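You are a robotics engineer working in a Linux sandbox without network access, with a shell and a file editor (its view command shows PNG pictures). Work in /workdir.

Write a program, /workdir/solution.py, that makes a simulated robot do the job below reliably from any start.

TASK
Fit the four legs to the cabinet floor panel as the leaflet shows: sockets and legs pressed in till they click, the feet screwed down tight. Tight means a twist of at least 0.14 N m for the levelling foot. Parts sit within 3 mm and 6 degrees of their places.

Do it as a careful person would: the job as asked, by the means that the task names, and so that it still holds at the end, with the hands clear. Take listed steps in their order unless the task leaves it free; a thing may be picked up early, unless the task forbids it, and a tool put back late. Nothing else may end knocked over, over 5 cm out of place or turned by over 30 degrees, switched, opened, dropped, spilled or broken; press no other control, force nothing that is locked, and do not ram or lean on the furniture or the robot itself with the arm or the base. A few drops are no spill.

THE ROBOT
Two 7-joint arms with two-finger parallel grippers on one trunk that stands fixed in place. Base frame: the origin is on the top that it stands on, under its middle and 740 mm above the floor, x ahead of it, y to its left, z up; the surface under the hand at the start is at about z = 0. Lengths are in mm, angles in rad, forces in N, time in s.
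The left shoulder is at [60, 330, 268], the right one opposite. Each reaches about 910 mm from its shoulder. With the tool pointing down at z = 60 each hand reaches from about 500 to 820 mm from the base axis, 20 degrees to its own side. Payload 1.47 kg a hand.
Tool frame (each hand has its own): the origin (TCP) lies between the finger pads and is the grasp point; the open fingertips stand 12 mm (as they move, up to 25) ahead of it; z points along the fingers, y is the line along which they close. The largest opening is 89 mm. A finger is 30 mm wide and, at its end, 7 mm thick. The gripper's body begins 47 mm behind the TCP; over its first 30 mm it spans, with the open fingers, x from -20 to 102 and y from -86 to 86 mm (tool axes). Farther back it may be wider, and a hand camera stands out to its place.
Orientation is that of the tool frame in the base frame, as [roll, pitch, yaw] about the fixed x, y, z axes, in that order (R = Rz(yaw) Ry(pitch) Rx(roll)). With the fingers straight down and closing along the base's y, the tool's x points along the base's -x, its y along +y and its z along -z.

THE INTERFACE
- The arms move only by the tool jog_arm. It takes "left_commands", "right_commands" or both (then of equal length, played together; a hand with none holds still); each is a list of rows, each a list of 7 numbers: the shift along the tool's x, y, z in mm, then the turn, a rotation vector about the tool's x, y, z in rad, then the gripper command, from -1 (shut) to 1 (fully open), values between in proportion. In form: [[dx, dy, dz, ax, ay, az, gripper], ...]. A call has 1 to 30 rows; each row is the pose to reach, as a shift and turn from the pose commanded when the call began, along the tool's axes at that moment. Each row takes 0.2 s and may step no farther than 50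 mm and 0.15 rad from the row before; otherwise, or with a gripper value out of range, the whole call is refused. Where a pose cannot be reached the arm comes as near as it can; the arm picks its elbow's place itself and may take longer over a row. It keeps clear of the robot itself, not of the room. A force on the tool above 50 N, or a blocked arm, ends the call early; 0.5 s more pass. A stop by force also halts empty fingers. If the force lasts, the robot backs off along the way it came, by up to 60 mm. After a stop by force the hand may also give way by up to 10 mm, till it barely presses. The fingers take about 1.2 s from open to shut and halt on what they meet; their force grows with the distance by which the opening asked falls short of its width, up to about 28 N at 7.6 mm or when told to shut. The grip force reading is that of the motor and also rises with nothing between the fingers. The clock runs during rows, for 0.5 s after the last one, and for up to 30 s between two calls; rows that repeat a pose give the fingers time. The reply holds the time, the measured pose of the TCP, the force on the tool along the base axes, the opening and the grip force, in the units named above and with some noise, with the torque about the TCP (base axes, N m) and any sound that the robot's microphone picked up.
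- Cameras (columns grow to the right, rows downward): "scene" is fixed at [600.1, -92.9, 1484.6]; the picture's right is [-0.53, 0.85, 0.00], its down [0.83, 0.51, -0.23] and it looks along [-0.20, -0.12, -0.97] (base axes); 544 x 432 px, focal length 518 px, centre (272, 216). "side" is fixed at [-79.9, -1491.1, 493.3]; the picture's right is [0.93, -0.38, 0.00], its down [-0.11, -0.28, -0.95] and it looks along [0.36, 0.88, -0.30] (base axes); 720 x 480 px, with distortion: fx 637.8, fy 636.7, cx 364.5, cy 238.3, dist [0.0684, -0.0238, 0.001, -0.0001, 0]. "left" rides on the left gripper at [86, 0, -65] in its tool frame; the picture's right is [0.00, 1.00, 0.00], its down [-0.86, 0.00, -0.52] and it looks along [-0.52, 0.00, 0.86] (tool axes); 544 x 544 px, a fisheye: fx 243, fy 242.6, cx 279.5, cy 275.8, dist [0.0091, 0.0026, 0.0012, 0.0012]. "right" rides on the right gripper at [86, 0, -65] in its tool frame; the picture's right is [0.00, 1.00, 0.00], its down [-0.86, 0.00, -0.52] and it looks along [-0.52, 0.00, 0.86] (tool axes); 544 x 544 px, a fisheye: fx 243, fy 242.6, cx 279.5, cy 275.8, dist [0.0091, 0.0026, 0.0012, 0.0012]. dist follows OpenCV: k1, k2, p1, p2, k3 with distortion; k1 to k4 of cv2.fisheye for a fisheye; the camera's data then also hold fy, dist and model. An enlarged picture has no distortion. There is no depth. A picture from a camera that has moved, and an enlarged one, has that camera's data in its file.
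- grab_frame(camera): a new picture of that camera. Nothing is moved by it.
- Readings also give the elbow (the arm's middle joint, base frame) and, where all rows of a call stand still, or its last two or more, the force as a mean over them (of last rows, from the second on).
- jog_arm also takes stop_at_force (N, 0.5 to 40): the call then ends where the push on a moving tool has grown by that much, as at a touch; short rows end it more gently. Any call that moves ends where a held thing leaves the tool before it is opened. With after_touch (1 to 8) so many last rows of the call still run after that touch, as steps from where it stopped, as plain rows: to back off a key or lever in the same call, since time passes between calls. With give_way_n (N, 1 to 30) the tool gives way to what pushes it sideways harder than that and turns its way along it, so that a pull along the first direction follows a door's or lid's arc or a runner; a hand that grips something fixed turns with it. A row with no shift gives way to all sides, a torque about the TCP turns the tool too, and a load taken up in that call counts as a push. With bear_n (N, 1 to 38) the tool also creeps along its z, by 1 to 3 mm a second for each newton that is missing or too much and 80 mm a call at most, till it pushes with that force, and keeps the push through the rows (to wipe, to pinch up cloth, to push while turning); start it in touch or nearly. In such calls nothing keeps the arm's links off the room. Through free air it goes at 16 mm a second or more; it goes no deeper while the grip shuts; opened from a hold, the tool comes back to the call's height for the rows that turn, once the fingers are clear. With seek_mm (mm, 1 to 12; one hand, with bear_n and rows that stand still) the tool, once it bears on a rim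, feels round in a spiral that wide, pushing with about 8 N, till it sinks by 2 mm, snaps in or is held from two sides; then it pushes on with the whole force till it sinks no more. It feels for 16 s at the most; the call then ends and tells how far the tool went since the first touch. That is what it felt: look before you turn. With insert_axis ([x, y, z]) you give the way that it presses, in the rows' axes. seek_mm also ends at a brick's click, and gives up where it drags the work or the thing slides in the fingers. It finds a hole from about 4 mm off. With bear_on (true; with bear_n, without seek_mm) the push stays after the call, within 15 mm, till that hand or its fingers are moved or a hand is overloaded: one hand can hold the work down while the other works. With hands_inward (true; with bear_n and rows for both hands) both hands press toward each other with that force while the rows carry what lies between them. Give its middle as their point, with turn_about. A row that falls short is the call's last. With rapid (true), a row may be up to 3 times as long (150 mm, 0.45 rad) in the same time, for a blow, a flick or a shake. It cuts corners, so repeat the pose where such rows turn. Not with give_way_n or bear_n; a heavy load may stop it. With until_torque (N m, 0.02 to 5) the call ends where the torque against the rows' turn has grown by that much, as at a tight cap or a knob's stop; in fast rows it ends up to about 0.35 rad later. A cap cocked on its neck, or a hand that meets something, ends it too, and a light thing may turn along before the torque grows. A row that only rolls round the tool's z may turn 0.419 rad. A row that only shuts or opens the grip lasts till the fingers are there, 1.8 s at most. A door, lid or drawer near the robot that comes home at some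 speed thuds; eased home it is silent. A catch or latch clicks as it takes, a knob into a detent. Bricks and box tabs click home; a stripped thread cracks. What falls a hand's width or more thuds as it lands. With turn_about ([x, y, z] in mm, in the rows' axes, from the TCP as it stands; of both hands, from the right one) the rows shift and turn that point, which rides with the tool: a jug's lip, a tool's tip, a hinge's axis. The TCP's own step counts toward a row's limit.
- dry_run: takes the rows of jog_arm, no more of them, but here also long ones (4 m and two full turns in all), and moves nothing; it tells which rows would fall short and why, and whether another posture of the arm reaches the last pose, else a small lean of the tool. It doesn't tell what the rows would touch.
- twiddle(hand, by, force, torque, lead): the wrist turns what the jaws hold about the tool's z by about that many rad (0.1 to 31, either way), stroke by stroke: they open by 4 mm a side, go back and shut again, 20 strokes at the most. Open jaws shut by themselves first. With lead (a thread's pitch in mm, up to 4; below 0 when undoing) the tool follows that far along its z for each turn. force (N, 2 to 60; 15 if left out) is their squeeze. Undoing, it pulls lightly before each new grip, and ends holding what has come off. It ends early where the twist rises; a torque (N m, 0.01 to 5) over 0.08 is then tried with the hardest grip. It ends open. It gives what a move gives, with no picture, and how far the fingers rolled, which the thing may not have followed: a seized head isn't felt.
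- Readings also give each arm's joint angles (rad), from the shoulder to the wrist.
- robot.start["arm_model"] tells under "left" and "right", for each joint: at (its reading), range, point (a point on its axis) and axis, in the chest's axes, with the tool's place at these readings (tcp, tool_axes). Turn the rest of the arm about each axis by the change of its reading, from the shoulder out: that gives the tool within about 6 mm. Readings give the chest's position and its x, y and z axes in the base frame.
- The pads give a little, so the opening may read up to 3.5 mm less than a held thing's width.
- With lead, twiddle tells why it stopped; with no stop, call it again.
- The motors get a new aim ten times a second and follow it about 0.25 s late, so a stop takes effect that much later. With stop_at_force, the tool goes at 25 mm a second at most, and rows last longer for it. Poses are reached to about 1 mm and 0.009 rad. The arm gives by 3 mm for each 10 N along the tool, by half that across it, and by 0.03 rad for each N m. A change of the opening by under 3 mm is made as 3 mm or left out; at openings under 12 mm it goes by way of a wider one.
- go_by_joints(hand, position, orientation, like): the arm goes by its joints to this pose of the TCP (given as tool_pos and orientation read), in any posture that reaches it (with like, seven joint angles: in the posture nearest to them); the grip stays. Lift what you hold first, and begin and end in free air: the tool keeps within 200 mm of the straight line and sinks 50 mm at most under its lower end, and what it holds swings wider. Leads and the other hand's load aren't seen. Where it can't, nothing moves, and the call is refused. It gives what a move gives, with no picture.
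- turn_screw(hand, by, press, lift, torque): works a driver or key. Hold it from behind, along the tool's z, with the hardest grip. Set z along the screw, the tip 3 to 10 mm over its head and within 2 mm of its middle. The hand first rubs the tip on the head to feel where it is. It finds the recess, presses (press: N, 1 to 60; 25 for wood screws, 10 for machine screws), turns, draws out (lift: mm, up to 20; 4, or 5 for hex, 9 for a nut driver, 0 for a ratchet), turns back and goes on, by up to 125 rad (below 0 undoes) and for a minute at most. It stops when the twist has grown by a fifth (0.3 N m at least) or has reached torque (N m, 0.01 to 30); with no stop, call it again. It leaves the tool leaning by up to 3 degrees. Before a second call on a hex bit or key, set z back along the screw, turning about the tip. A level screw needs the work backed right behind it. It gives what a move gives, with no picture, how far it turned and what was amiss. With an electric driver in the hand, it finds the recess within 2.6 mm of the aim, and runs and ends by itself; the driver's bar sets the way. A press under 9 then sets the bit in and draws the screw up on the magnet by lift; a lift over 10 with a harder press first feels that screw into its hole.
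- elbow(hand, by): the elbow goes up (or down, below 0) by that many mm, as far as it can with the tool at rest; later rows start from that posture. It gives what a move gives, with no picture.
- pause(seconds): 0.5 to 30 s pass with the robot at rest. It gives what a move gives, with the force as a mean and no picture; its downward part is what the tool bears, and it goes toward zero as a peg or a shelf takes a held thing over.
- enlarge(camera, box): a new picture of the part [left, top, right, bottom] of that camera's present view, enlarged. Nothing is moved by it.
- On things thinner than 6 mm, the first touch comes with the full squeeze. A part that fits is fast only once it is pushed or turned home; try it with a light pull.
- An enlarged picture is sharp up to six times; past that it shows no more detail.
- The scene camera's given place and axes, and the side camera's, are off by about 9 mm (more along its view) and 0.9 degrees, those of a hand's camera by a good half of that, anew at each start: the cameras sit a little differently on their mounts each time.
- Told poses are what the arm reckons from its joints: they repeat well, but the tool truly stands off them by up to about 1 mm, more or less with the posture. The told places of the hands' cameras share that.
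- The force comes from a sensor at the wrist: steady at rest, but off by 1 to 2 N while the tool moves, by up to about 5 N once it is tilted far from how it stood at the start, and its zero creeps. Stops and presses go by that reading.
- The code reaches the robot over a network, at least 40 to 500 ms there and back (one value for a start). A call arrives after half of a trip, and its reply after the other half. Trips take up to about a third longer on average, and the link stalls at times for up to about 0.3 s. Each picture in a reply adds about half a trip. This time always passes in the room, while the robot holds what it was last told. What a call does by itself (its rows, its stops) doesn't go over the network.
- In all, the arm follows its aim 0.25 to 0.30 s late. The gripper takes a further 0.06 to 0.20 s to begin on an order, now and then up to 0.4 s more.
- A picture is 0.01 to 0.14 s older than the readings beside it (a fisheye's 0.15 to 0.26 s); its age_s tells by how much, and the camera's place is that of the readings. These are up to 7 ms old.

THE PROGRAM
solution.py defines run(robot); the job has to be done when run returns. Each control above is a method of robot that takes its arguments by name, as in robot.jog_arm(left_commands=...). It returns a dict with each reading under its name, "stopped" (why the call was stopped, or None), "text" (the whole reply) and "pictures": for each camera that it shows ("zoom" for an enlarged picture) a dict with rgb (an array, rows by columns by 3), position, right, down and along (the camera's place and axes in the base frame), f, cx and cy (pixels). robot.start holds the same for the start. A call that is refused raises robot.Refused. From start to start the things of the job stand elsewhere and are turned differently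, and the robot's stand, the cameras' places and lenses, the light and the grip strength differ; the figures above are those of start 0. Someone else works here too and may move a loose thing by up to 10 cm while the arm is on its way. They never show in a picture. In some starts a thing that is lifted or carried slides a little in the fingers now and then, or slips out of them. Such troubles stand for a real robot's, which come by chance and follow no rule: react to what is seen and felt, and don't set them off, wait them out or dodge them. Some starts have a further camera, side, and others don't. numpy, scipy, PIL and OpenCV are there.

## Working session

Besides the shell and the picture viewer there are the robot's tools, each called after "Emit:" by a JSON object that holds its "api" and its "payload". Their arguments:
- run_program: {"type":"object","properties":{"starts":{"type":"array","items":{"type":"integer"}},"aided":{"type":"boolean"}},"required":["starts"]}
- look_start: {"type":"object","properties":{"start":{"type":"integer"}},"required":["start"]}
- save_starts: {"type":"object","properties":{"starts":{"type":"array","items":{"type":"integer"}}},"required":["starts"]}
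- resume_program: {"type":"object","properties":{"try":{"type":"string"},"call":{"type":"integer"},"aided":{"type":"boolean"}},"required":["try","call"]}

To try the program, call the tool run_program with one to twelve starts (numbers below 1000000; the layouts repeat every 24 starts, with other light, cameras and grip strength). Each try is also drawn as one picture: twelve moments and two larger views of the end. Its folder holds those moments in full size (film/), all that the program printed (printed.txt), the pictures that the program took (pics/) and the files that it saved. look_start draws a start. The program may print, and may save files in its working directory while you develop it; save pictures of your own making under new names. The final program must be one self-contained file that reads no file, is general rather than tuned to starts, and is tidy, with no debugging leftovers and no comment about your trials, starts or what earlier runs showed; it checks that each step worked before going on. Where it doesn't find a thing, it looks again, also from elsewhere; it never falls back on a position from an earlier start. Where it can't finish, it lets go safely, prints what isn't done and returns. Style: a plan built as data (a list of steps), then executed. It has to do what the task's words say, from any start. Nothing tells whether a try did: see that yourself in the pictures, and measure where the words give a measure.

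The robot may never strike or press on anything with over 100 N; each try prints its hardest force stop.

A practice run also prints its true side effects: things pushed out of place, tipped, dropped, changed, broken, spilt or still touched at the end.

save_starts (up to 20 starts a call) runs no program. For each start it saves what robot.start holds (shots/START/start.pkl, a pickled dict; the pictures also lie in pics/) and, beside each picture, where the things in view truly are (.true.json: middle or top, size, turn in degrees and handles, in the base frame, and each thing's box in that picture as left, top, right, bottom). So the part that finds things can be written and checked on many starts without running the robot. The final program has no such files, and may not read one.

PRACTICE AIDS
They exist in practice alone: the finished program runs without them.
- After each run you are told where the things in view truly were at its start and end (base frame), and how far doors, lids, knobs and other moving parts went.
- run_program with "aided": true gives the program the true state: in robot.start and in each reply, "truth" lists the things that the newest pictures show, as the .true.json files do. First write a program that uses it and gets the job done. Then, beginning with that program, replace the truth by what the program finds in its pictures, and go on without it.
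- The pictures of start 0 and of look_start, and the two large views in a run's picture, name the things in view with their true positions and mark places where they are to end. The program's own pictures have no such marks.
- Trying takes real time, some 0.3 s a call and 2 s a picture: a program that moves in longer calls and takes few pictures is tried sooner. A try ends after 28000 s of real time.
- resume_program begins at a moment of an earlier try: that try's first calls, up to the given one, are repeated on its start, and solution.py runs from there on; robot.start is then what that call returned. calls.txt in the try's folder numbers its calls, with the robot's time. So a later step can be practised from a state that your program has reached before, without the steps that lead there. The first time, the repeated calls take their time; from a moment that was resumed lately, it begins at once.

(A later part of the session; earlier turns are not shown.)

Emit:
{"api": "run_program", "payload": {"starts": [22,8,9,10,14,16,17,19,21,23,11,18], "aided": true}}

```text
start 22: the program ran to its end; ended at 1326 s after 748 calls; force stops 0; side effects: none; picture: runs/021_start22/film.png
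truly, at the start (base frame, mm): cabinet floor panel middle [439.0, 123.0, 9.0], turned 88.0 degrees; corner socket middle [865.0, 13.0, 22.0], turned -37.0 degrees; threaded leg middle [624.0, -133.0, 16.0], turned -126.0 degrees; levelling foot middle [663.0, 39.0, 20.0], turned 32.0 degrees; corner socket middle [-118.0, 13.0, 22.0], turned 178.0 degrees; threaded leg middle [172.0, 279.0, 16.0], turned -176.0 degrees; levelling foot middle [232.0, -109.0, 20.0], turned -14.0 degrees; corner socket middle [645.0, 172.0, 22.0], turned 147.0 degrees; threaded leg middle [884.0, -90.0, 16.0], turned 93.0 degrees; levelling foot middle [738.0, -202.0, 20.0], turned -133.0 degrees; corner socket middle [71.0, 145.0, 22.0], turned 78.0 degrees; threaded leg middle [163.0, -171.0, 16.0], turned -90.0 degrees; levelling foot middle [130.0, -16.0, 20.0], turned -3.0 degrees; leaflet middle [414.0, -334.0, 133.0], turned 177.0 degrees; carpenter pencil middle [899.0, -387.0, 4.0], turned 166.0 degrees
truly, at the end (base frame, mm): cabinet floor panel middle [439.0, 123.0, 9.0], turned 88.0 degrees; corner socket middle [517.0, -55.0, 28.0], turned -144.0 degrees; threaded leg middle [361.0, 301.0, 76.0], turned -47.0 degrees; levelling foot middle [663.0, 39.0, 20.0], turned 32.0 degrees; corner socket middle [361.0, 301.0, 28.0], turned 9.0 degrees; threaded leg middle [348.0, -49.0, 76.0], turned 53.0 degrees; levelling foot middle [232.0, -109.0, 20.0], turned -14.0 degrees; corner socket middle [531.0, 294.0, 28.0], turned 161.0 degrees; threaded leg middle [826.0, -115.0, 16.0], turned 147.0 degrees; levelling foot middle [735.0, -209.0, 20.0], turned -127.0 degrees; corner socket middle [348.0, -49.0, 28.0], turned -178.0 degrees; threaded leg middle [517.0, -55.0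, 76.0], turned -111.0 degrees; levelling foot middle [130.0, -16.0, 20.0], turned -3.0 degrees; leaflet middle [414.0, -334.0, 133.0], turned 177.0 degrees; carpenter pencil middle [899.0, -387.0, 4.0], turned 166.0 degrees
#158 press in leg 1: the leg has to be taken in another way
#219 press in leg 1: the left arm does not take up the posture asked for
#408 press in leg 3: the right arm finds no clear way
#488 press in leg 3: the right arm finds no clear way
#742 press in leg 4: the right arm finds no clear way
#742 press in leg 4: the right arm finds no clear way
#742 press in leg 4: the right arm finds no clear way
#742 press in leg 4: the right arm finds no clear way
#742 press in leg 4: the right arm finds no clear way
#742 press in leg 4: the right arm finds no clear way
#742 press in leg 4: the right arm finds no clear way
#742 press in leg 4: the right arm finds no clear way
#742 press in leg 4: the right arm finds no clear way
#742 press in leg 4: the right arm finds no clear way
#742 put down the load: the right arm finds no clear way
#742 put down the load: the right arm finds no clear way
#742 put down the load: the right arm finds no clear way
#742 put down the load: the right arm finds no clear way
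#742 put down the load: the right arm finds no clear way
#742 put down the load: the right arm finds no clear way
#742 put down the load: the right arm finds no clear way
#742 put down the load: the right arm finds no clear way
#742 put down the load: the right arm finds no clear way
#742 put down the load: the right arm finds no clear way
#748 Not done: press in leg 4; screw down foot 1; screw down foot 2; screw down foot 3; screw down foot 4; take the hands away

start 8: the program ran to its end; ended at 1015 s after 425 calls; force stops 0; side effects: none; picture: runs/021_start8/film.png
truly, at the start (base frame, mm): cabinet floor panel middle [340.0, 250.0, 9.0], turned -90.0 degrees; corner socket middle [370.0, 624.0, 22.0], turned 47.0 degrees; threaded leg middle [261.0, 666.0, 16.0], turned 98.0 degrees; levelling foot middle [159.0, 438.0, 20.0], turned -5.0 degrees; corner socket middle [221.0, -35.0, 22.0], turned 160.0 degrees; threaded leg middle [378.0, -68.0, 16.0], turned -122.0 degrees; levelling foot middle [68.0, 183.0, 20.0], turned -150.0 degrees; corner socket middle [266.0, 545.0, 22.0], turned -169.0 degrees; threaded leg middle [509.0, 586.0, 16.0], turned 29.0 degrees; levelling foot middle [505.0, 749.0, 20.0], turned -95.0 degrees; corner socket middle [159.0, -133.0, 22.0], turned -103.0 degrees; threaded leg middle [109.0, -23.0, 16.0], turned 68.0 degrees; levelling foot middle [248.0, -269.0, 20.0], turned 126.0 degrees; leaflet middle [641.0, 146.0, 133.0], turned -89.0 degrees
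truly, at the end (base frame, mm): cabinet floor panel middle [339.0, 250.0, 9.0], turned -90.0 degrees; corner socket middle [423.0, 426.0, 28.0], turned 28.0 degrees; threaded leg middle [253.0, 425.0, 76.0], turned 16.0 degrees; levelling foot middle [253.0, 425.0, 121.0], turned -164.0 degrees; corner socket middle [254.0, 75.0, 28.0], turned 139.0 degrees; threaded leg middle [424.0, 76.0, 76.0], turned -89.0 degrees; levelling foot middle [254.0, 75.0, 121.0], turned 18.0 degrees; corner socket middle [253.0, 425.0, 28.0], turned 133.0 degrees; threaded leg middle [423.0, 426.0, 76.0], turned 3.0 degrees; levelling foot middle [423.0, 426.0, 121.0], turned -133.0 degrees; corner socket middle [424.0, 76.0, 28.0], turned -95.0 degrees; threaded leg middle [254.0, 75.0, 76.0], turned -61.0 degrees; levelling foot middle [424.0, 76.0, 121.0], turned 128.0 degrees

start 9: the program ran to its end; ended at 967 s after 395 calls; force stops 0; side effects: none; picture: runs/021_start9/film.png
truly, at the start (base frame, mm): cabinet floor panel middle [340.0, -250.0, 9.0], turned -90.0 degrees; corner socket middle [391.0, 213.0, 22.0], turned -9.0 degrees; threaded leg middle [358.0, 47.0, 16.0], turned 153.0 degrees; levelling foot middle [121.0, -104.0, 20.0], turned 79.0 degrees; corner socket middle [431.0, -670.0, 22.0], turned -60.0 degrees; threaded leg middle [533.0, -382.0, 16.0], turned 89.0 degrees; levelling foot middle [230.0, -549.0, 20.0], turned 31.0 degrees; corner socket middle [238.0, 164.0, 22.0], turned -100.0 degrees; threaded leg middle [472.0, 49.0, 16.0], turned -125.0 degrees; levelling foot middle [140.0, 65.0, 20.0], turned 177.0 degrees; corner socket middle [41.0, -513.0, 22.0], turned 58.0 degrees; threaded leg middle [323.0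, -707.0, 16.0], turned 125.0 degrees; levelling foot middle [450.0, -552.0, 20.0], turned -30.0 degrees; leaflet middle [685.0, -208.0, 133.0], turned -85.0 degrees
truly, at the end (base frame, mm): cabinet floor panel middle [340.0, -250.0, 9.0], turned -90.0 degrees; corner socket middle [425.0, -75.0, 28.0], turned -25.0 degrees; threaded leg middle [255.0, -75.0, 76.0], turned 21.0 degrees; levelling foot middle [255.0, -75.0, 121.0], turned 60.0 degrees; corner socket middle [426.0, -425.0, 28.0], turned -41.0 degrees; threaded leg middle [426.0, -425.0, 76.0], turned -30.0 degrees; levelling foot middle [256.0, -425.0, 121.0], turned 45.0 degrees; corner socket middle [255.0, -75.0, 28.0], turned -108.0 degrees; threaded leg middle [425.0, -75.0, 76.0], turned 89.0 degrees; levelling foot middle [425.0, -75.0, 121.0], turned 114.0 degrees; corner socket middle [256.0, -425.0, 28.0], turned 146.0 degrees; threaded leg middle [256.0, -425.0, 76.0], turned -36.0 degrees; levelling foot middle [426.0, -425.0, 121.0], turned -42.0 degrees

start 10: the program ran to its end; ended at 1070 s after 418 calls; force stops 0; side effects: none; picture: runs/021_start10/film.png
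truly, at the start (base frame, mm): cabinet floor panel middle [340.0, 250.0, 9.0], turned -90.0 degrees; corner socket middle [344.0, 738.0, 22.0], turned 1.0 degrees; threaded leg middle [415.0, 585.0, 16.0], turned -97.0 degrees; levelling foot middle [107.0, 645.0, 20.0], turned 179.0 degrees; corner socket middle [108.0, 8.0, 22.0], turned 169.0 degrees; threaded leg middle [518.0, 122.0, 16.0], turned 83.0 degrees; levelling foot middle [145.0, -143.0, 20.0], turned 122.0 degrees; corner socket middle [149.0, 487.0, 22.0], turned -41.0 degrees; threaded leg middle [361.0, 565.0, 16.0], turned -89.0 degrees; levelling foot middle [478.0, 691.0, 20.0], turned 105.0 degrees; corner socket middle [83.0, 110.0, 22.0], turned -7.0 degrees; threaded leg middle [569.0, -143.0, 16.0], turned 4.0 degrees; levelling foot middle [310.0, -105.0, 20.0], turned 111.0 degrees; leaflet middle [696.0, 274.0, 133.0], turned -88.0 degrees
truly, at the end (base frame, mm): cabinet floor panel middle [339.0, 251.0, 9.0], turned -90.0 degrees; corner socket middle [423.0, 426.0, 28.0], turned -47.0 degrees; threaded leg middle [253.0, 425.0, 76.0], turned 43.0 degrees; levelling foot middle [253.0, 425.0, 121.0], turned 119.0 degrees; corner socket middle [425.0, 76.0, 28.0], turned -173.0 degrees; threaded leg middle [425.0, 76.0, 76.0], turned -64.0 degrees; levelling foot middle [255.0, 75.0, 121.0], turned 162.0 degrees; corner socket middle [253.0, 425.0, 28.0], turned -90.0 degrees; threaded leg middle [423.0, 426.0, 76.0], turned 13.0 degrees; levelling foot middle [423.0, 426.0, 121.0], turned 72.0 degrees; corner socket middle [255.0, 75.0, 28.0], turned 50.0 degrees; threaded leg middle [255.0, 75.0, 76.0], turned -39.0 degrees; levelling foot middle [425.0, 76.0, 121.0], turned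 93.0 degrees

start 14: the program ran to its end; ended at 1105 s after 406 calls; force stops 0; side effects: none; picture: runs/021_start14/film.png
truly, at the start (base frame, mm): cabinet floor panel middle [339.0, 56.0, 9.0], turned -92.0 degrees; corner socket middle [149.0, 455.0, 22.0], turned 148.0 degrees; threaded leg middle [388.0, 382.0, 16.0], turned 8.0 degrees; levelling foot middle [248.0, 338.0, 20.0], turned -104.0 degrees; corner socket middle [211.0, -325.0, 22.0], turned 162.0 degrees; threaded leg middle [367.0, -403.0, 16.0], turned -37.0 degrees; levelling foot middle [227.0, -237.0, 20.0], turned 88.0 degrees; corner socket middle [433.0, 528.0, 22.0], turned -44.0 degrees; threaded leg middle [616.0, 367.0, 16.0], turned 60.0 degrees; levelling foot middle [275.0, 462.0, 20.0], turned 106.0 degrees; corner socket middle [487.0, -300.0, 22.0], turned -104.0 degrees; threaded leg middle [190.0, -437.0, 16.0], turned -107.0 degrees; levelling foot middle [391.0, -243.0, 20.0], turned -118.0 degrees; leaflet middle [621.0, 31.0, 133.0], turned -87.0 degrees
truly, at the end (base frame, mm): cabinet floor panel middle [339.0, 56.0, 9.0], turned -92.0 degrees; corner socket middle [261.0, 234.0, 28.0], turned 82.0 degrees; threaded leg middle [261.0, 234.0, 76.0], turned -28.0 degrees; levelling foot middle [261.0, 234.0, 121.0], turned -157.0 degrees; corner socket middle [247.0, -115.0, 28.0], turned 82.0 degrees; threaded leg middle [417.0, -122.0, 76.0], turned 51.0 degrees; levelling foot middle [247.0, -115.0, 121.0], turned 82.0 degrees; corner socket middle [431.0, 227.0, 28.0], turned -84.0 degrees; threaded leg middle [431.0, 227.0, 76.0], turned -94.0 degrees; levelling foot middle [431.0, 227.0, 121.0], turned 27.0 degrees; corner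 socket middle [417.0, -122.0, 28.0], turned -82.0 degrees; threaded leg middle [247.0, -115.0, 76.0], turned 34.0 degrees; levelling foot middle [417.0, -122.0, 121.0], turned -108.0 degrees

start 16: the program ran to its end; ended at 1233 s after 513 calls; force stops 0; side effects: none; picture: runs/021_start16/film.png
truly, at the start (base frame, mm): cabinet floor panel middle [366.0, -249.0, 9.0], turned -90.0 degrees; corner socket middle [235.0, 111.0, 22.0], turned -122.0 degrees; threaded leg middle [384.0, 246.0, 16.0], turned 26.0 degrees; levelling foot middle [436.0, 59.0, 20.0], turned -115.0 degrees; corner socket middle [226.0, -535.0, 22.0], turned 149.0 degrees; threaded leg middle [350.0, -601.0, 16.0], turned -30.0 degrees; levelling foot middle [250.0, -721.0, 20.0], turned -102.0 degrees; corner socket middle [324.0, 104.0, 22.0], turned -79.0 degrees; threaded leg middle [146.0, -12.0, 16.0], turned 39.0 degrees; levelling foot middle [565.0, 185.0, 20.0], turned 128.0 degrees; corner socket middle [244.0, -628.0, 22.0], turned -101.0 degrees; threaded leg middle [554.0, -603.0, 16.0], turned 167.0 degrees; levelling foot middle [105.0, -650.0, 20.0], turned 62.0 degrees; leaflet middle [624.0, -163.0, 133.0], turned -89.0 degrees; carpenter pencil middle [737.0, 249.0, 4.0], turned -104.0 degrees
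truly, at the end (base frame, mm): cabinet floor panel middle [367.0, -249.0, 9.0], turned -90.0 degrees; corner socket middle [282.0, -74.0, 28.0], turned -169.0 degrees; threaded leg middle [452.0, -74.0, 76.0], turned -130.0 degrees; levelling foot middle [452.0, -74.0, 121.0], turned -33.0 degrees; corner socket middle [282.0, -424.0, 28.0], turned 175.0 degrees; threaded leg middle [282.0, -424.0, 76.0], turned -40.0 degrees; levelling foot middle [452.0, -424.0, 121.0], turned -65.0 degrees; corner socket middle [452.0, -74.0, 28.0], turned -108.0 degrees; threaded leg middle [282.0, -74.0, 76.0], turned 38.0 degrees; levelling foot middle [282.0, -74.0, 121.0], turned 44.0 degrees; corner socket middle [452.0, -424.0, 28.0], turned -59.0 degrees; threaded leg middle [452.0, -424.0, 76.0], turned -69.0 degrees; levelling foot middle [282.0, -424.0, 121.0], turned 132.0 degrees
#136 press in socket 4: a socket has slipped out of the right hand
#382 screw down foot 4: a foot has slipped out of the left hand
#403 screw down foot 4: the foot has to be taken in another way

start 17: the program ran to its end; ended at 1092 s after 481 calls; force stops 0; side effects: none; picture: runs/021_start17/film.png
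truly, at the start (base frame, mm): cabinet floor panel middle [356.0, 95.0, 9.0], turned -90.0 degrees; corner socket middle [267.0, 441.0, 22.0], turned 11.0 degrees; threaded leg middle [609.0, 533.0, 16.0], turned 35.0 degrees; levelling foot middle [437.0, 411.0, 20.0], turned -107.0 degrees; corner socket middle [163.0, -234.0, 22.0], turned -96.0 degrees; threaded leg middle [504.0, -318.0, 16.0], turned -74.0 degrees; levelling foot middle [107.0, -41.0, 20.0], turned 137.0 degrees; corner socket middle [239.0, 527.0, 22.0], turned -175.0 degrees; threaded leg middle [424.0, 505.0, 16.0], turned 18.0 degrees; levelling foot middle [252.0, 610.0, 20.0], turned -166.0 degrees; corner socket middle [324.0, -433.0, 22.0], turned 159.0 degrees; threaded leg middle [307.0, -229.0, 16.0], turned 90.0 degrees; levelling foot middle [402.0, -276.0, 20.0], turned -164.0 degrees; leaflet middle [642.0, 199.0, 133.0], turned -101.0 degrees
truly, at the end (base frame, mm): cabinet floor panel middle [355.0, 94.0, 9.0], turned -90.0 degrees; corner socket middle [440.0, 269.0, 28.0], turned -72.0 degrees; threaded leg middle [440.0, 269.0, 76.0], turned 53.0 degrees; levelling foot middle [440.0, -81.0, 121.0], turned -161.0 degrees; corner socket middle [270.0, -81.0, 28.0], turned -144.0 degrees; threaded leg middle [440.0, -81.0, 76.0], turned -28.0 degrees; levelling foot middle [270.0, -81.0, 121.0], turned 45.0 degrees; corner socket middle [270.0, 269.0, 28.0], turned 107.0 degrees; threaded leg middle [270.0, 269.0, 76.0], turned -41.0 degrees; levelling foot middle [270.0, 269.0, 121.0], turned 128.0 degrees; corner socket middle [440.0, -81.0, 28.0], turned -116.0 degrees; threaded leg middle [270.0, -81.0, 76.0], turned -27.0 degrees; levelling foot middle [440.0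, 269.0, 121.0], turned -103.0 degrees
#103 press in socket 1: the socket does not go into hole 1
#176 press in socket 4: the socket has to be taken in another way
#383 screw down foot 3: a foot has slipped out of the left hand

start 19: the program ran to its end; ended at 1020 s after 446 calls; force stops 0; side effects: none; picture: runs/021_start19/film.png
truly, at the start (base frame, mm): cabinet floor panel middle [359.0, 108.0, 9.0], turned -89.0 degrees; corner socket middle [89.0, 216.0, 22.0], turned 88.0 degrees; threaded leg middle [451.0, 611.0, 16.0], turned 173.0 degrees; levelling foot middle [482.0, 411.0, 20.0], turned 81.0 degrees; corner socket middle [129.0, 50.0, 22.0], turned -146.0 degrees; threaded leg middle [422.0, -280.0, 16.0], turned -77.0 degrees; levelling foot middle [200.0, -286.0, 20.0], turned -54.0 degrees; corner socket middle [178.0, 587.0, 22.0], turned -27.0 degrees; threaded leg middle [193.0, 466.0, 16.0], turned 97.0 degrees; levelling foot middle [337.0, 486.0, 20.0], turned -22.0 degrees; corner socket middle [92.0, -165.0, 22.0], turned -126.0 degrees; threaded leg middle [339.0, -245.0, 16.0], turned 58.0 degrees; levelling foot middle [544.0, -295.0, 20.0], turned -5.0 degrees; leaflet middle [655.0, 173.0, 133.0], turned -94.0 degrees; carpenter pencil middle [737.0, 649.0, 4.0], turned -104.0 degrees
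truly, at the end (base frame, mm): cabinet floor panel middle [360.0, 108.0, 9.0], turned -89.0 degrees; corner socket middle [443.0, 284.0, 28.0], turned -88.0 degrees; threaded leg middle [443.0, 284.0, 76.0], turned 15.0 degrees; levelling foot middle [443.0, 284.0, 121.0], turned 24.0 degrees; corner socket middle [447.0, -66.0, 28.0], turned -161.0 degrees; threaded leg middle [447.0, -66.0, 76.0], turned 49.0 degrees; levelling foot middle [277.0, -68.0, 121.0], turned 96.0 degrees; corner socket middle [273.0, 282.0, 28.0], turned -121.0 degrees; threaded leg middle [273.0, 282.0, 76.0], turned -20.0 degrees; levelling foot middle [273.0, 282.0, 121.0], turned -68.0 degrees; corner socket middle [277.0, -68.0, 28.0], turned 144.0 degrees; threaded leg middle [277.0, -68.0, 76.0], turned -34.0 degrees; levelling foot middle [447.0, -66.0, 121.0], turned 41.0 degrees
#75 press in socket 1: a socket has slipped out of the left hand

start 21: the program ran to its end; ended at 1535 s after 980 calls; force stops 0; side effects: none; picture: runs/021_start21/film.png
truly, at the start (base frame, mm): cabinet floor panel middle [361.0, -255.0, 9.0], turned -91.0 degrees; corner socket middle [257.0, 119.0, 22.0], turned -47.0 degrees; threaded leg middle [107.0, 207.0, 16.0], turned 32.0 degrees; levelling foot middle [357.0, 31.0, 20.0], turned 99.0 degrees; corner socket middle [150.0, -699.0, 22.0], turned -149.0 degrees; threaded leg middle [380.0, -750.0, 16.0], turned -86.0 degrees; levelling foot middle [459.0, -543.0, 20.0], turned -13.0 degrees; corner socket middle [104.0, -52.0, 22.0], turned -115.0 degrees; threaded leg middle [430.0, 152.0, 16.0], turned 108.0 degrees; levelling foot middle [612.0, 58.0, 20.0], turned -171.0 degrees; corner socket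 middle [248.0, -544.0, 22.0], turned 94.0 degrees; threaded leg middle [445.0, -630.0, 16.0], turned -162.0 degrees; levelling foot middle [132.0, -593.0, 20.0], turned -85.0 degrees
truly, at the end (base frame, mm): cabinet floor panel middle [360.0, -255.0, 9.0], turned -91.0 degrees; corner socket middle [449.0, -82.0, 28.0], turned -78.0 degrees; threaded leg middle [107.0, 207.0, 16.0], turned 32.0 degrees; levelling foot middle [357.0, 31.0, 20.0], turned 99.0 degrees; corner socket middle [441.0, -432.0, 28.0], turned -61.0 degrees; threaded leg middle [271.0, -428.0, 76.0], turned -16.0 degrees; levelling foot middle [459.0, -543.0, 20.0], turned -13.0 degrees; corner socket middle [279.0, -78.0, 28.0], turned -147.0 degrees; threaded leg middle [279.0, -78.0, 76.0], turned 88.0 degrees; levelling foot middle [612.0, 58.0, 20.0], turned -171.0 degrees; corner socket middle [271.0, -428.0, 28.0], turned 139.0 degrees; threaded leg middle [441.0, -432.0, 76.0], turned 77.0 degrees; levelling foot middle [132.0, -593.0, 20.0], turned -85.0 degrees
#179 press in leg 1: the left arm does not take up the posture asked for
#241 press in leg 3: the fingers did not close on the leg
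#279 press in leg 4: the left arm does not take up the posture asked for
#355 press in leg 4: the left arm does not take up the posture asked for
#418 press in leg 4: the leg is not where it was
#482 press in leg 4: the leg is not where it was
#551 press in leg 4: the left arm does not take up the posture asked for
#622 press in leg 4: the leg is not where it was
#696 press in leg 4: the left arm does not take up the posture asked for
#787 press in leg 4: the left arm does not take up the posture asked for
#874 press in leg 4: the left arm does not take up the posture asked for
#959 press in leg 4: the fingers did not close on the leg
#980 Not done: press in leg 4; screw down foot 1; screw down foot 2; screw down foot 3; screw down foot 4; take the hands away

start 23: the program ran to its end; ended at 1000 s after 436 calls; force stops 0; side effects: none; picture: runs/021_start23/film.png
truly, at the start (base frame, mm): cabinet floor panel middle [304.0, -263.0, 9.0], turned -82.0 degrees; corner socket middle [342.0, 80.0, 22.0], turned -92.0 degrees; threaded leg middle [523.0, -194.0, 53.0], turned 69.0 degrees; levelling foot middle [377.0, 173.0, 20.0], turned -178.0 degrees; corner socket middle [364.0, -589.0, 22.0], turned 120.0 degrees; threaded leg middle [512.0, -523.0, 16.0], turned -157.0 degrees; levelling foot middle [72.0, -564.0, 20.0], turned 167.0 degrees; corner socket middle [239.0, 97.0, 22.0], turned -115.0 degrees; threaded leg middle [510.0, -72.0, 16.0], turned -78.0 degrees; levelling foot middle [546.0, 98.0, 20.0], turned 178.0 degrees; corner socket middle [531.0, -632.0, 22.0], turned 166.0 degrees; threaded leg middle [458.0, -740.0, 16.0], turned 125.0 degrees; levelling foot middle [279.0, -716.0, 20.0], turned -112.0 degrees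; leaflet middle [674.0, -166.0, 133.0], turned -93.0 degrees
truly, at the end (base frame, mm): cabinet floor panel middle [303.0, -263.0, 9.0], turned -83.0 degrees; corner socket middle [364.0, -78.0, 28.0], turned -103.0 degrees; threaded leg middle [364.0, -78.0, 76.0], turned -142.0 degrees; levelling foot middle [196.0, -100.0, 121.0], turned 141.0 degrees; corner socket middle [241.0, -448.0, 28.0], turned 114.0 degrees; threaded leg middle [410.0, -426.0, 76.0], turned -71.0 degrees; levelling foot middle [241.0, -448.0, 121.0], turned 178.0 degrees; corner socket middle [196.0, -100.0, 28.0], turned -95.0 degrees; threaded leg middle [196.0, -100.0, 76.0], turned -34.0 degrees; levelling foot middle [364.0, -78.0, 121.0], turned 95.0 degrees; corner socket middle [410.0, -426.0, 28.0], turned -152.0 degrees; threaded leg middle [241.0, -448.0, 76.0], turned -100.0 degrees; levelling foot middle [410.0, -426.0, 121.0], turned -118.0 degrees
#157 press in leg 1: the leg is not clearly seen

start 11: the program ran to its end; ended at 1008 s after 428 calls; force stops 0; side effects: none; picture: runs/021_start11/film.png
truly, at the start (base frame, mm): cabinet floor panel middle [366.0, 71.0, 9.0], turned -89.0 degrees; corner socket middle [232.0, 361.0, 22.0], turned -58.0 degrees; threaded leg middle [166.0, 33.0, 16.0], turned -106.0 degrees; levelling foot middle [277.0, 470.0, 20.0], turned 22.0 degrees; corner socket middle [190.0, -336.0, 22.0], turned 157.0 degrees; threaded leg middle [286.0, -245.0, 16.0], turned -13.0 degrees; levelling foot middle [576.0, -283.0, 20.0], turned -174.0 degrees; corner socket middle [519.0, 377.0, 22.0], turned -105.0 degrees; threaded leg middle [345.0, 377.0, 16.0], turned -179.0 degrees; levelling foot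 middle [30.0, 186.0, 20.0], turned 113.0 degrees; corner socket middle [345.0, -459.0, 22.0], turned 30.0 degrees; threaded leg middle [490.0, -227.0, 16.0], turned -86.0 degrees; levelling foot middle [310.0, -324.0, 20.0], turned -177.0 degrees; leaflet middle [667.0, 5.0, 133.0], turned -99.0 degrees
truly, at the end (base frame, mm): cabinet floor panel middle [366.0, 72.0, 9.0], turned -90.0 degrees; corner socket middle [280.0, 246.0, 28.0], turned 31.0 degrees; threaded leg middle [280.0, 246.0, 76.0], turned -22.0 degrees; levelling foot middle [450.0, 248.0, 121.0], turned -42.0 degrees; corner socket middle [283.0, -104.0, 28.0], turned 82.0 degrees; threaded leg middle [283.0, -104.0, 76.0], turned 14.0 degrees; levelling foot middle [453.0, -102.0, 121.0], turned 110.0 degrees; corner socket middle [450.0, 248.0, 28.0], turned -110.0 degrees; threaded leg middle [450.0, 248.0, 76.0], turned 22.0 degrees; levelling foot middle [280.0, 246.0, 121.0], turned -25.0 degrees; corner socket middle [453.0, -102.0, 28.0], turned 81.0 degrees; threaded leg middle [453.0, -102.0, 76.0], turned 70.0 degrees; levelling foot middle [283.0, -104.0, 121.0], turned -131.0 degrees
#204 press in leg 3: the fingers did not close on the leg

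start 18: the program ran to its end; ended at 1087 s after 412 calls; force stops 0; side effects: none; picture: runs/021_start18/film.png
truly, at the start (base frame, mm): cabinet floor panel middle [340.0, 50.0, 9.0], turned -90.0 degrees; corner socket middle [302.0, 351.0, 22.0], turned 99.0 degrees; threaded leg middle [516.0, 453.0, 16.0], turned -27.0 degrees; levelling foot middle [92.0, 200.0, 20.0], turned -161.0 degrees; corner socket middle [350.0, -424.0, 22.0], turned -75.0 degrees; threaded leg middle [138.0, -171.0, 16.0], turned -119.0 degrees; levelling foot middle [301.0, -248.0, 20.0], turned -150.0 degrees; corner socket middle [305.0, 536.0, 22.0], turned 45.0 degrees; threaded leg middle [566.0, 366.0, 16.0], turned -18.0 degrees; levelling foot middle [401.0, 411.0, 20.0], turned 71.0 degrees; corner socket middle [571.0, -277.0, 22.0], turned 175.0 degrees; threaded leg middle [518.0, -155.0, 16.0], turned 73.0 degrees; levelling foot middle [525.0, -388.0, 20.0], turned 160.0 degrees; leaflet middle [688.0, 21.0, 133.0], turned -82.0 degrees
truly, at the end (base frame, mm): cabinet floor panel middle [340.0, 51.0, 9.0], turned -90.0 degrees; corner socket middle [256.0, 226.0, 28.0], turned -158.0 degrees; threaded leg middle [256.0, 226.0, 76.0], turned -37.0 degrees; levelling foot middle [256.0, 226.0, 121.0], turned 62.0 degrees; corner socket middle [255.0, -124.0, 28.0], turned 40.0 degrees; threaded leg middle [426.0, 226.0, 76.0], turned 51.0 degrees; levelling foot middle [255.0, -124.0, 121.0], turned -148.0 degrees; corner socket middle [426.0, 226.0, 28.0], turned -17.0 degrees; threaded leg middle [425.0, -124.0, 76.0], turned 55.0 degrees; levelling foot middle [426.0, 226.0, 121.0], turned 56.0 degrees; corner socket middle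 [425.0, -124.0, 28.0], turned -155.0 degrees; threaded leg middle [255.0, -124.0, 76.0], turned 29.0 degrees; levelling foot middle [425.0, -124.0, 121.0], turned -173.0 degrees
```

```bash
cd /workdir; python3 dg.py 021 | cut -c1-210 | grep -v REFUSED
```

```text
## 021_start10 done 17/17 #418 visits 0 stops 1 softbear 3 seat 0.4/0.87 0.4/0.88 0.5/0.89 0.8/0.88 0.3/0.59 0.6/0.36 0.4/0.61 0.3/0.65 0.3/0.58 0.2/0.70 -0.6/0.52 -0.1/0.57
## 021_start11 done 17/17 #428 visits 0 stops 0 softbear 3 seat 0.2/0.94 0.0/0.91 0.4/0.93 0.2/0.94 0.2/0.54 0.0/0.46 0.3/0.53 0.0/0.50 -1.2/0.69 -0.5/0.65 -0.6/0.59 -1.5/0.71
    #204 press in leg 3: the fingers did not close on the leg
    #248    refine_hold (0.0s) end [-43.71   0.    -6.26] d [-2.98 -0.11  7.22] tilt 4.6 sup 0.49 hits 31
## 021_start14 done 17/17 #406 visits 0 stops 0 softbear 2 seat 0.2/0.86 0.1/0.94 0.4/0.93 0.4/0.94 0.1/0.50 0.3/0.48 0.1/0.52 -0.6/0.48 -1.1/0.70 -0.9/0.71 -1.4/0.61 -1.3/0.71
## 021_start16 done 17/17 #513 visits 19 stops 3 softbear 2 seat 0.5/0.94 0.3/0.93 0.1/0.90 0.5/0.94 0.1/0.63 0.3/0.63 0.2/0.56 1.0/0.65 -0.6/0.71 -0.4/0.65 -0.3/0.64 -0.6/0.70
      #134 t243 jog r [324.4 103.8 114.3] tilt0 w5.6 F[0.0, -0.2, -0.1]  STOP stopped in row 5 (right hand): the held thing left the tool
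    #136 press in socket 4: a socket has slipped out of the right hand
      #380 t918 jog l [438.   59.7 139.4] tilt0 w38.9 F[0.5, 0.1, 0.0]  STOP stopped in row 5 (left hand): the held thing left the tool
    #382 screw down foot 4: a foot has slipped out of the left hand
    #403 screw down foot 4: the foot has to be taken in another way
## 021_start17 done 17/17 #481 visits 3 stops 1 softbear 3 seat 0.2/0.93 0.1/0.87 0.2/0.94 0.4/0.92 0.2/0.49 0.4/0.50 -0.9/0.37 -0.4/0.40 -1.3/0.70 -1.4/0.68 -0.9/0.64 -1.3/0.61
    #103 press in socket 1: the socket does not go into hole 1
    #176 press in socket 4: the socket has to be taken in another way
      #381 t780 jog l [ 401.8 -276.7  120.7] tilt0 w14.1 F[0.2, 0.0, -0.7]  STOP stopped in row 6 (left hand): the held thing left the tool
    #383 screw down foot 3: a foot has slipped out of the left hand
## 021_start18 done 17/17 #412 visits 0 stops 1 softbear 1 seat -0.2/0.93 0.2/0.94 0.4/0.96 0.5/0.94 0.2/0.57 -0.0/0.60 -0.2/0.48 0.1/0.65 -0.8/0.68 -0.6/0.69 -1.1/0.65 -0.8/0.67
## 021_start19 done 17/17 #446 visits 2 stops 1 softbear 2 seat 0.5/0.94 -0.0/0.88 0.5/0.91 -0.0/0.86 0.7/0.65 -0.0/0.48 0.4/0.62 0.3/0.62 -0.8/0.70 -0.4/0.66 -0.8/0.69 -0.9/0.72
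      #73 t110 go_ l [ 92.1 206.7 149.1] tilt30 w6.1 F[-1.4, -0.8, -0.1]  dq0.68 dp100.3 heard=thud STOP stopped (left hand): the held thing left the tool
    #75 press in socket 1: a socket has slipped out of the left hand
      #224 t368 jog l [291.3 -77.4  90.4] tilt43 w32.3 F[-4.6, -0.3, 1.8] {'bear_n': 38.0, 'seek_mm': 5} he first touch=[-0.1, 0.1, -23.9] heard=snap STOP stopped in row 3 (l
## 021_start21 done 11/17 #980 visits 143 stops 2 softbear 3 seat 0.3/0.94 0.3/0.92 0.4/0.93 0.6/0.96 0.4/0.52 0.4/0.51 0.0/0.52
    #179 press in leg 1: the left arm does not take up the posture asked for
    #241 press in leg 3: the fingers did not close on the leg
    #279 press in leg 4: the left arm does not take up the posture asked for
    #418 press in leg 4: the leg is not where it was
## 021_start22 done 11/17 #748 visits 73 stops 6 softbear 1 seat 0.3/0.92 0.1/0.93 0.4/0.98 0.8/0.92 0.4/0.40 0.1/0.64 0.0/0.55
    #158 press in leg 1: the leg has to be taken in another way
    #219 press in leg 1: the left arm does not take up the posture asked for
## 021_start23 done 17/17 #436 visits 2 stops 1 softbear 1 seat 0.2/0.94 0.3/0.88 0.8/0.87 0.8/0.89 -0.3/0.46 -0.2/0.54 0.2/0.61 -0.4/0.58 -0.6/0.68 -0.8/0.64 -0.4/0.70 -0.9/0.70
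    #157 press in leg 1: the leg is not clearly seen
      #212 t352 jog r [ 252.3 -462.5   83.4] tilt67 w32.3 F[0.8, -1.0, 2.4] {'bear_n': 38.0, 'seek_mm': 5} he first touch=[-0.3, -0.1, -31.4] heard=snap STOP stopped in row 3
## 021_start8 done 17/17 #425 visits 2 stops 0 softbear 2 seat 0.3/0.92 0.5/0.97 0.9/0.95 0.6/0.94 0.5/0.68 0.4/0.61 0.8/0.61 0.2/0.39 -0.4/0.66 -0.3/0.67 -1.1/0.52 -0.8/0.46
## 021_start9 done 17/17 #395 visits 0 stops 0 softbear 5 seat 0.3/0.96 0.1/0.93 0.3/0.96 0.3/0.97 0.3/0.63 0.4/0.67 0.3/0.44 1.0/0.58 -0.7/0.67 -0.7/0.70 -0.7/0.71 -0.9/0.73
      #139 t232 jog r [424.1 -75.5  46.2] tilt1 w42.2 F[-0.3, 0.2, 0.8] {'bear_n': 38.0, 'seek_mm': 5} he first touch=[-1.0, -0.2, -13.4] heard=snap STOP stopped in row 3 (ri
    #223    refine_hold (0.0s) end [-43.65   0.    -5.25] d [-0.89  0.2   6.38] tilt 3.7 sup 0.46 hits 28
```

```bash
cd /workdir; grep "map_room\|calibrate (" runs/021_start21/log.txt; awk '/^== press in leg 1/,/^== press in leg 2/' runs/021_start21/log.txt | head -48 | cut -c1-190
```

```text
    map_room (1.0s) bench(380.0,-250.0,-89.0) panel(360.0,-240.0,90.0) leaflet(680.0,-380.0,-85.0)
    map_room (1.5s) bench(380.0,-250.0,-90.0) panel(360.0,-260.0,89.0) leaflet(680.0,-380.0,-86.0)
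    map_room (2.4s) bench(380.0,-250.0,-90.0) panel(360.0,-250.0,89.0) leaflet(680.0,-380.0,-86.0)
    calibrate (0.3s) 4 views mount [ 4.2  -4.31 15.84] [0.01 0.69 0.25] panel(361.6,-255.2,88.9) sup 0.86 hits 770
    calibrate (1.2s) 4 views mount [5.73 2.77 0.13] [ 0.34 -0.18 -0.37] panel(361.3,-256.1,88.5) sup 0.91 hits 1160
== press in leg 1 (call 162, real 268s)
    transfer (0.8s) left l0(107,207,31)r277e0.3 angle -30 open 52.5 cost 1.9 hole [278.98 -78.21] spot None
  #163 t285 go_ r [ 390.2 -499.9  241.9] tilt2 w88.9 F[0.4, 0.1, -0.2]  q[-0.51 -0.34  0.05  2.34 -0.02  1.14 -0.09] dq0.02 dp1.8
  #164 t287 go_ r [  77.9 -579.4  311.7] tilt0 w88.9 F[0.2, 0.1, -0.1]  q[-1.52 -0.8   0.01  2.45  0.01  1.49 -0.02] dq0.02 dp1.7
  #165 t290 go_ l [264.5 400.4 182.1] tilt37 w88.9 F[-0.2, 0.4, -0.5]  q[-0.9  -0.32  0.62  2.46  0.03  1.57 -1.18] dq0.01 dp2.1
  #166 t292 go_ l [220.9 302.8 136.5] tilt60 w88.9 F[0.1, 0.5, -0.6]  q[-1.25  0.13  1.2   2.47  0.08  1.65 -2.38] dq0.07 dp2.1
  #167 t294 go_ l [147.4 215.9 122.7] tilt60 w88.9 F[0.3, 0.5, -0.6]  q[-2.01  0.81  1.8   2.89 -0.06  1.34 -2.19] dq0.07 dp2.1
  #168 go_by_joints REFUSED go_by_joints was refused: it found no way there; nothing moved {'hand': 'left', 'position': [119.416950317667, 214.49037918331703, 129.85814738793084], 'like': [-
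  #169 t295 jog l [136.7 215.4 125.6] tilt60 w88.9 F[0.2, 0.6, -0.5] 
  #170 go_by_joints REFUSED go_by_joints was refused: it found no way there; nothing moved {'hand': 'left', 'position': [119.416950317667, 214.49037918331703, 129.85814738793084], 'like': [-
  #171 t296 jog l [137.  215.6 125.6] tilt60 w88.9 F[0.5, 0.6, -0.4] 
  #172 go_by_joints REFUSED go_by_joints was refused: it found no way there; nothing moved {'hand': 'left', 'position': [119.416950317667, 214.49037918331703, 129.85814738793084], 'like': [-
  #173 t298 jog l [137.  215.6 125.6] tilt60 w88.9 F[0.3, 0.6, -0.5] 
  #174 go_by_joints REFUSED go_by_joints was refused: it found no way there; nothing moved {'hand': 'left', 'position': [119.416950317667, 214.49037918331703, 129.85814738793084], 'like': [-
  #175 t299 jog l [137.  215.6 125.6] tilt60 w88.9 F[0.6, 0.7, -0.5] 
  #176 go_by_joints REFUSED go_by_joints was refused: it found no way there; nothing moved {'hand': 'left', 'position': [119.416950317667, 214.49037918331703, 129.85814738793084], 'like': [-
  #177 t300 jog l [137.  215.6 125.6] tilt60 w88.9 F[0.5, 0.3, -0.7] 
  #178 go_by_joints REFUSED go_by_joints was refused: it found no way there; nothing moved {'hand': 'left', 'position': [119.416950317667, 214.49037918331703, 129.85814738793084], 'like': [-
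  #179 t301 jog l [137.  215.6 125.6] tilt60 w88.9 F[0.5, 0.3, -0.3] 
press in leg 1: the left arm does not take up the posture asked for
    transfer (0.6s) right l0(431,150,108)r263e2.2 angle -60 open 52.5 cost 1.4 hole [278.98 -78.21] spot None
  #180 t304 go_ l [259.4 263.2 133.8] tilt63 w88.9 F[0.5, 0.5, -0.2]  q[-1.83  0.37  1.51  2.58  0.3   1.44 -1.85] dq0.02 dp1.1
  #181 t306 go_ l [243.9 331.1 101.4] tilt53 w88.9 F[0.3, 0.3, -0.3]  q[-1.46  0.08  1.09  2.55  0.22  1.45 -1.39] dq0.04 dp1.0
  #182 t307 go_ l [256.8 400.9 134.5] tilt39 w88.9 F[0.1, 0.3, -0.8]  q[-1.12 -0.2   0.7   2.51  0.13  1.46 -0.91] dq0.05 dp0.7
  #183 t310 go_ l [281.4 449.5 312.3] tilt0 w88.9 F[0.0, 0.1, -0.2]  q[-0.5  -0.79  0.    2.44 -0.    1.49  0.01] dq0.01 dp2.0
  #184 t313 go_ r [ 441.6 -505.   309.3] tilt7 w88.9 F[-0.1, 0.0, 0.1]  q[-0.31 -0.1  -0.1   1.89 -0.03  1.47  0.73] dq0.01 dp1.3
  #185 t316 go_ r [506.8  28.  181.7] tilt18 w88.9 F[0.5, -0.3, -0.1]  q[ 0.92  0.6  -0.23  1.33 -0.08  1.45  1.48] dq0.01 dp1.2
  #186 t318 go_ r [428.6 160.6 132. ] tilt30 w88.9 F[-0.2, 0.0, 0.4]  q[ 1.22  0.98 -0.31  0.9  -0.14  1.63  2.28] dq0.03 dp1.5
  #188 pic 34 right
    refine_panel (0.1s) (358.6,-255.4,88.4) moved 0.9 sup 0.94 hits 230
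    notice (1.0s) f0(612,57)r300e0.8 f0(358,31)r261e0.6 l0(100,200,25)r884e10.5 l0(430,152,108)r233e0.5 | loose fffflllll doubts 9
  #189 t322 jog r [425.8 162.5  93.6] tilt30 w52.9 F[0.1, 0.0, -0.2] 
  #190 t326 jog r [426.1 162.6  32.1] tilt30 w52.9 F[-0.2, 0.1, 0.1] {'stop_at_force': 6.0}
  #191 t328 jog r [426.1 162.7  32.5] tilt30 w32.4 F[-0.3, 0.0, 0.5] 
  #192 t330 jog r [425.7 163.  132.6] tilt30 w32.4 F[0.1, 0.1, -0.3] 
  #193 t335 go_ r [279.2 -61.9 168.5] tilt60 w32.4 F[0.2, -0.3, -0.2]  q[ 1.07  0.45  0.09  1.8  -0.38  1.9  -0.29] dq0.03 dp0.8
  #195 pic 35 right
    refine_hold (0.0s) end [47.52  0.   45.92] d [-0.1   0.18  0.72] tilt -0.6 sup 0.78 hits 45
    refine_hold (0.0s) end [-43.23   0.    -6.89] d [0.13 0.18 2.56] tilt 1.6 sup 0.39 hits 24
    refine_panel (0.0s) (360.9,-254.4,88.6) moved 3.2 sup 0.74 hits 289
  #196 t338 jog r [280.6 -62.3 150. ] tilt59 w32.4 F[0.0, -0.2, -0.4] 
  #197 t340 jog r [280.5 -61.5 119.7] tilt59 w32.4 F[-0.1, -0.1, -0.1] {'stop_at_force': 5.0}
  #198 t341 jog r [279.7 -61.  118.6] tilt59 w32.4 F[-0.3, -0.1, -0.4] 
  #199 t342 jog r [279.9 -61.8 112.1] tilt59 w32.4 F[0.1, -0.1, -0.3] {'stop_at_force': 5.0} STOP stopped in row 5 (right hand): touch
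  #200 t345 jog r [280.  -61.6  89.6] tilt60 w32.4 F[-1.1, -0.7, 4.5] {'bear_n': 10}
  #201 t348 jog r [280.  -60.7  85.2] tilt61 w32.4 F[-6.6, -4.3, 36.5] {'bear_n': 38.0} heard=snap
  #202 t350 jog r [280.  -60.9  85.2] tilt61 w47.9 F[-0.1, 0.2, 0.0] 
  #203 t351 jog r [279.3 -63.4 169.2] tilt59 w47.9 F[-0.5, -0.2, -0.1] 
```

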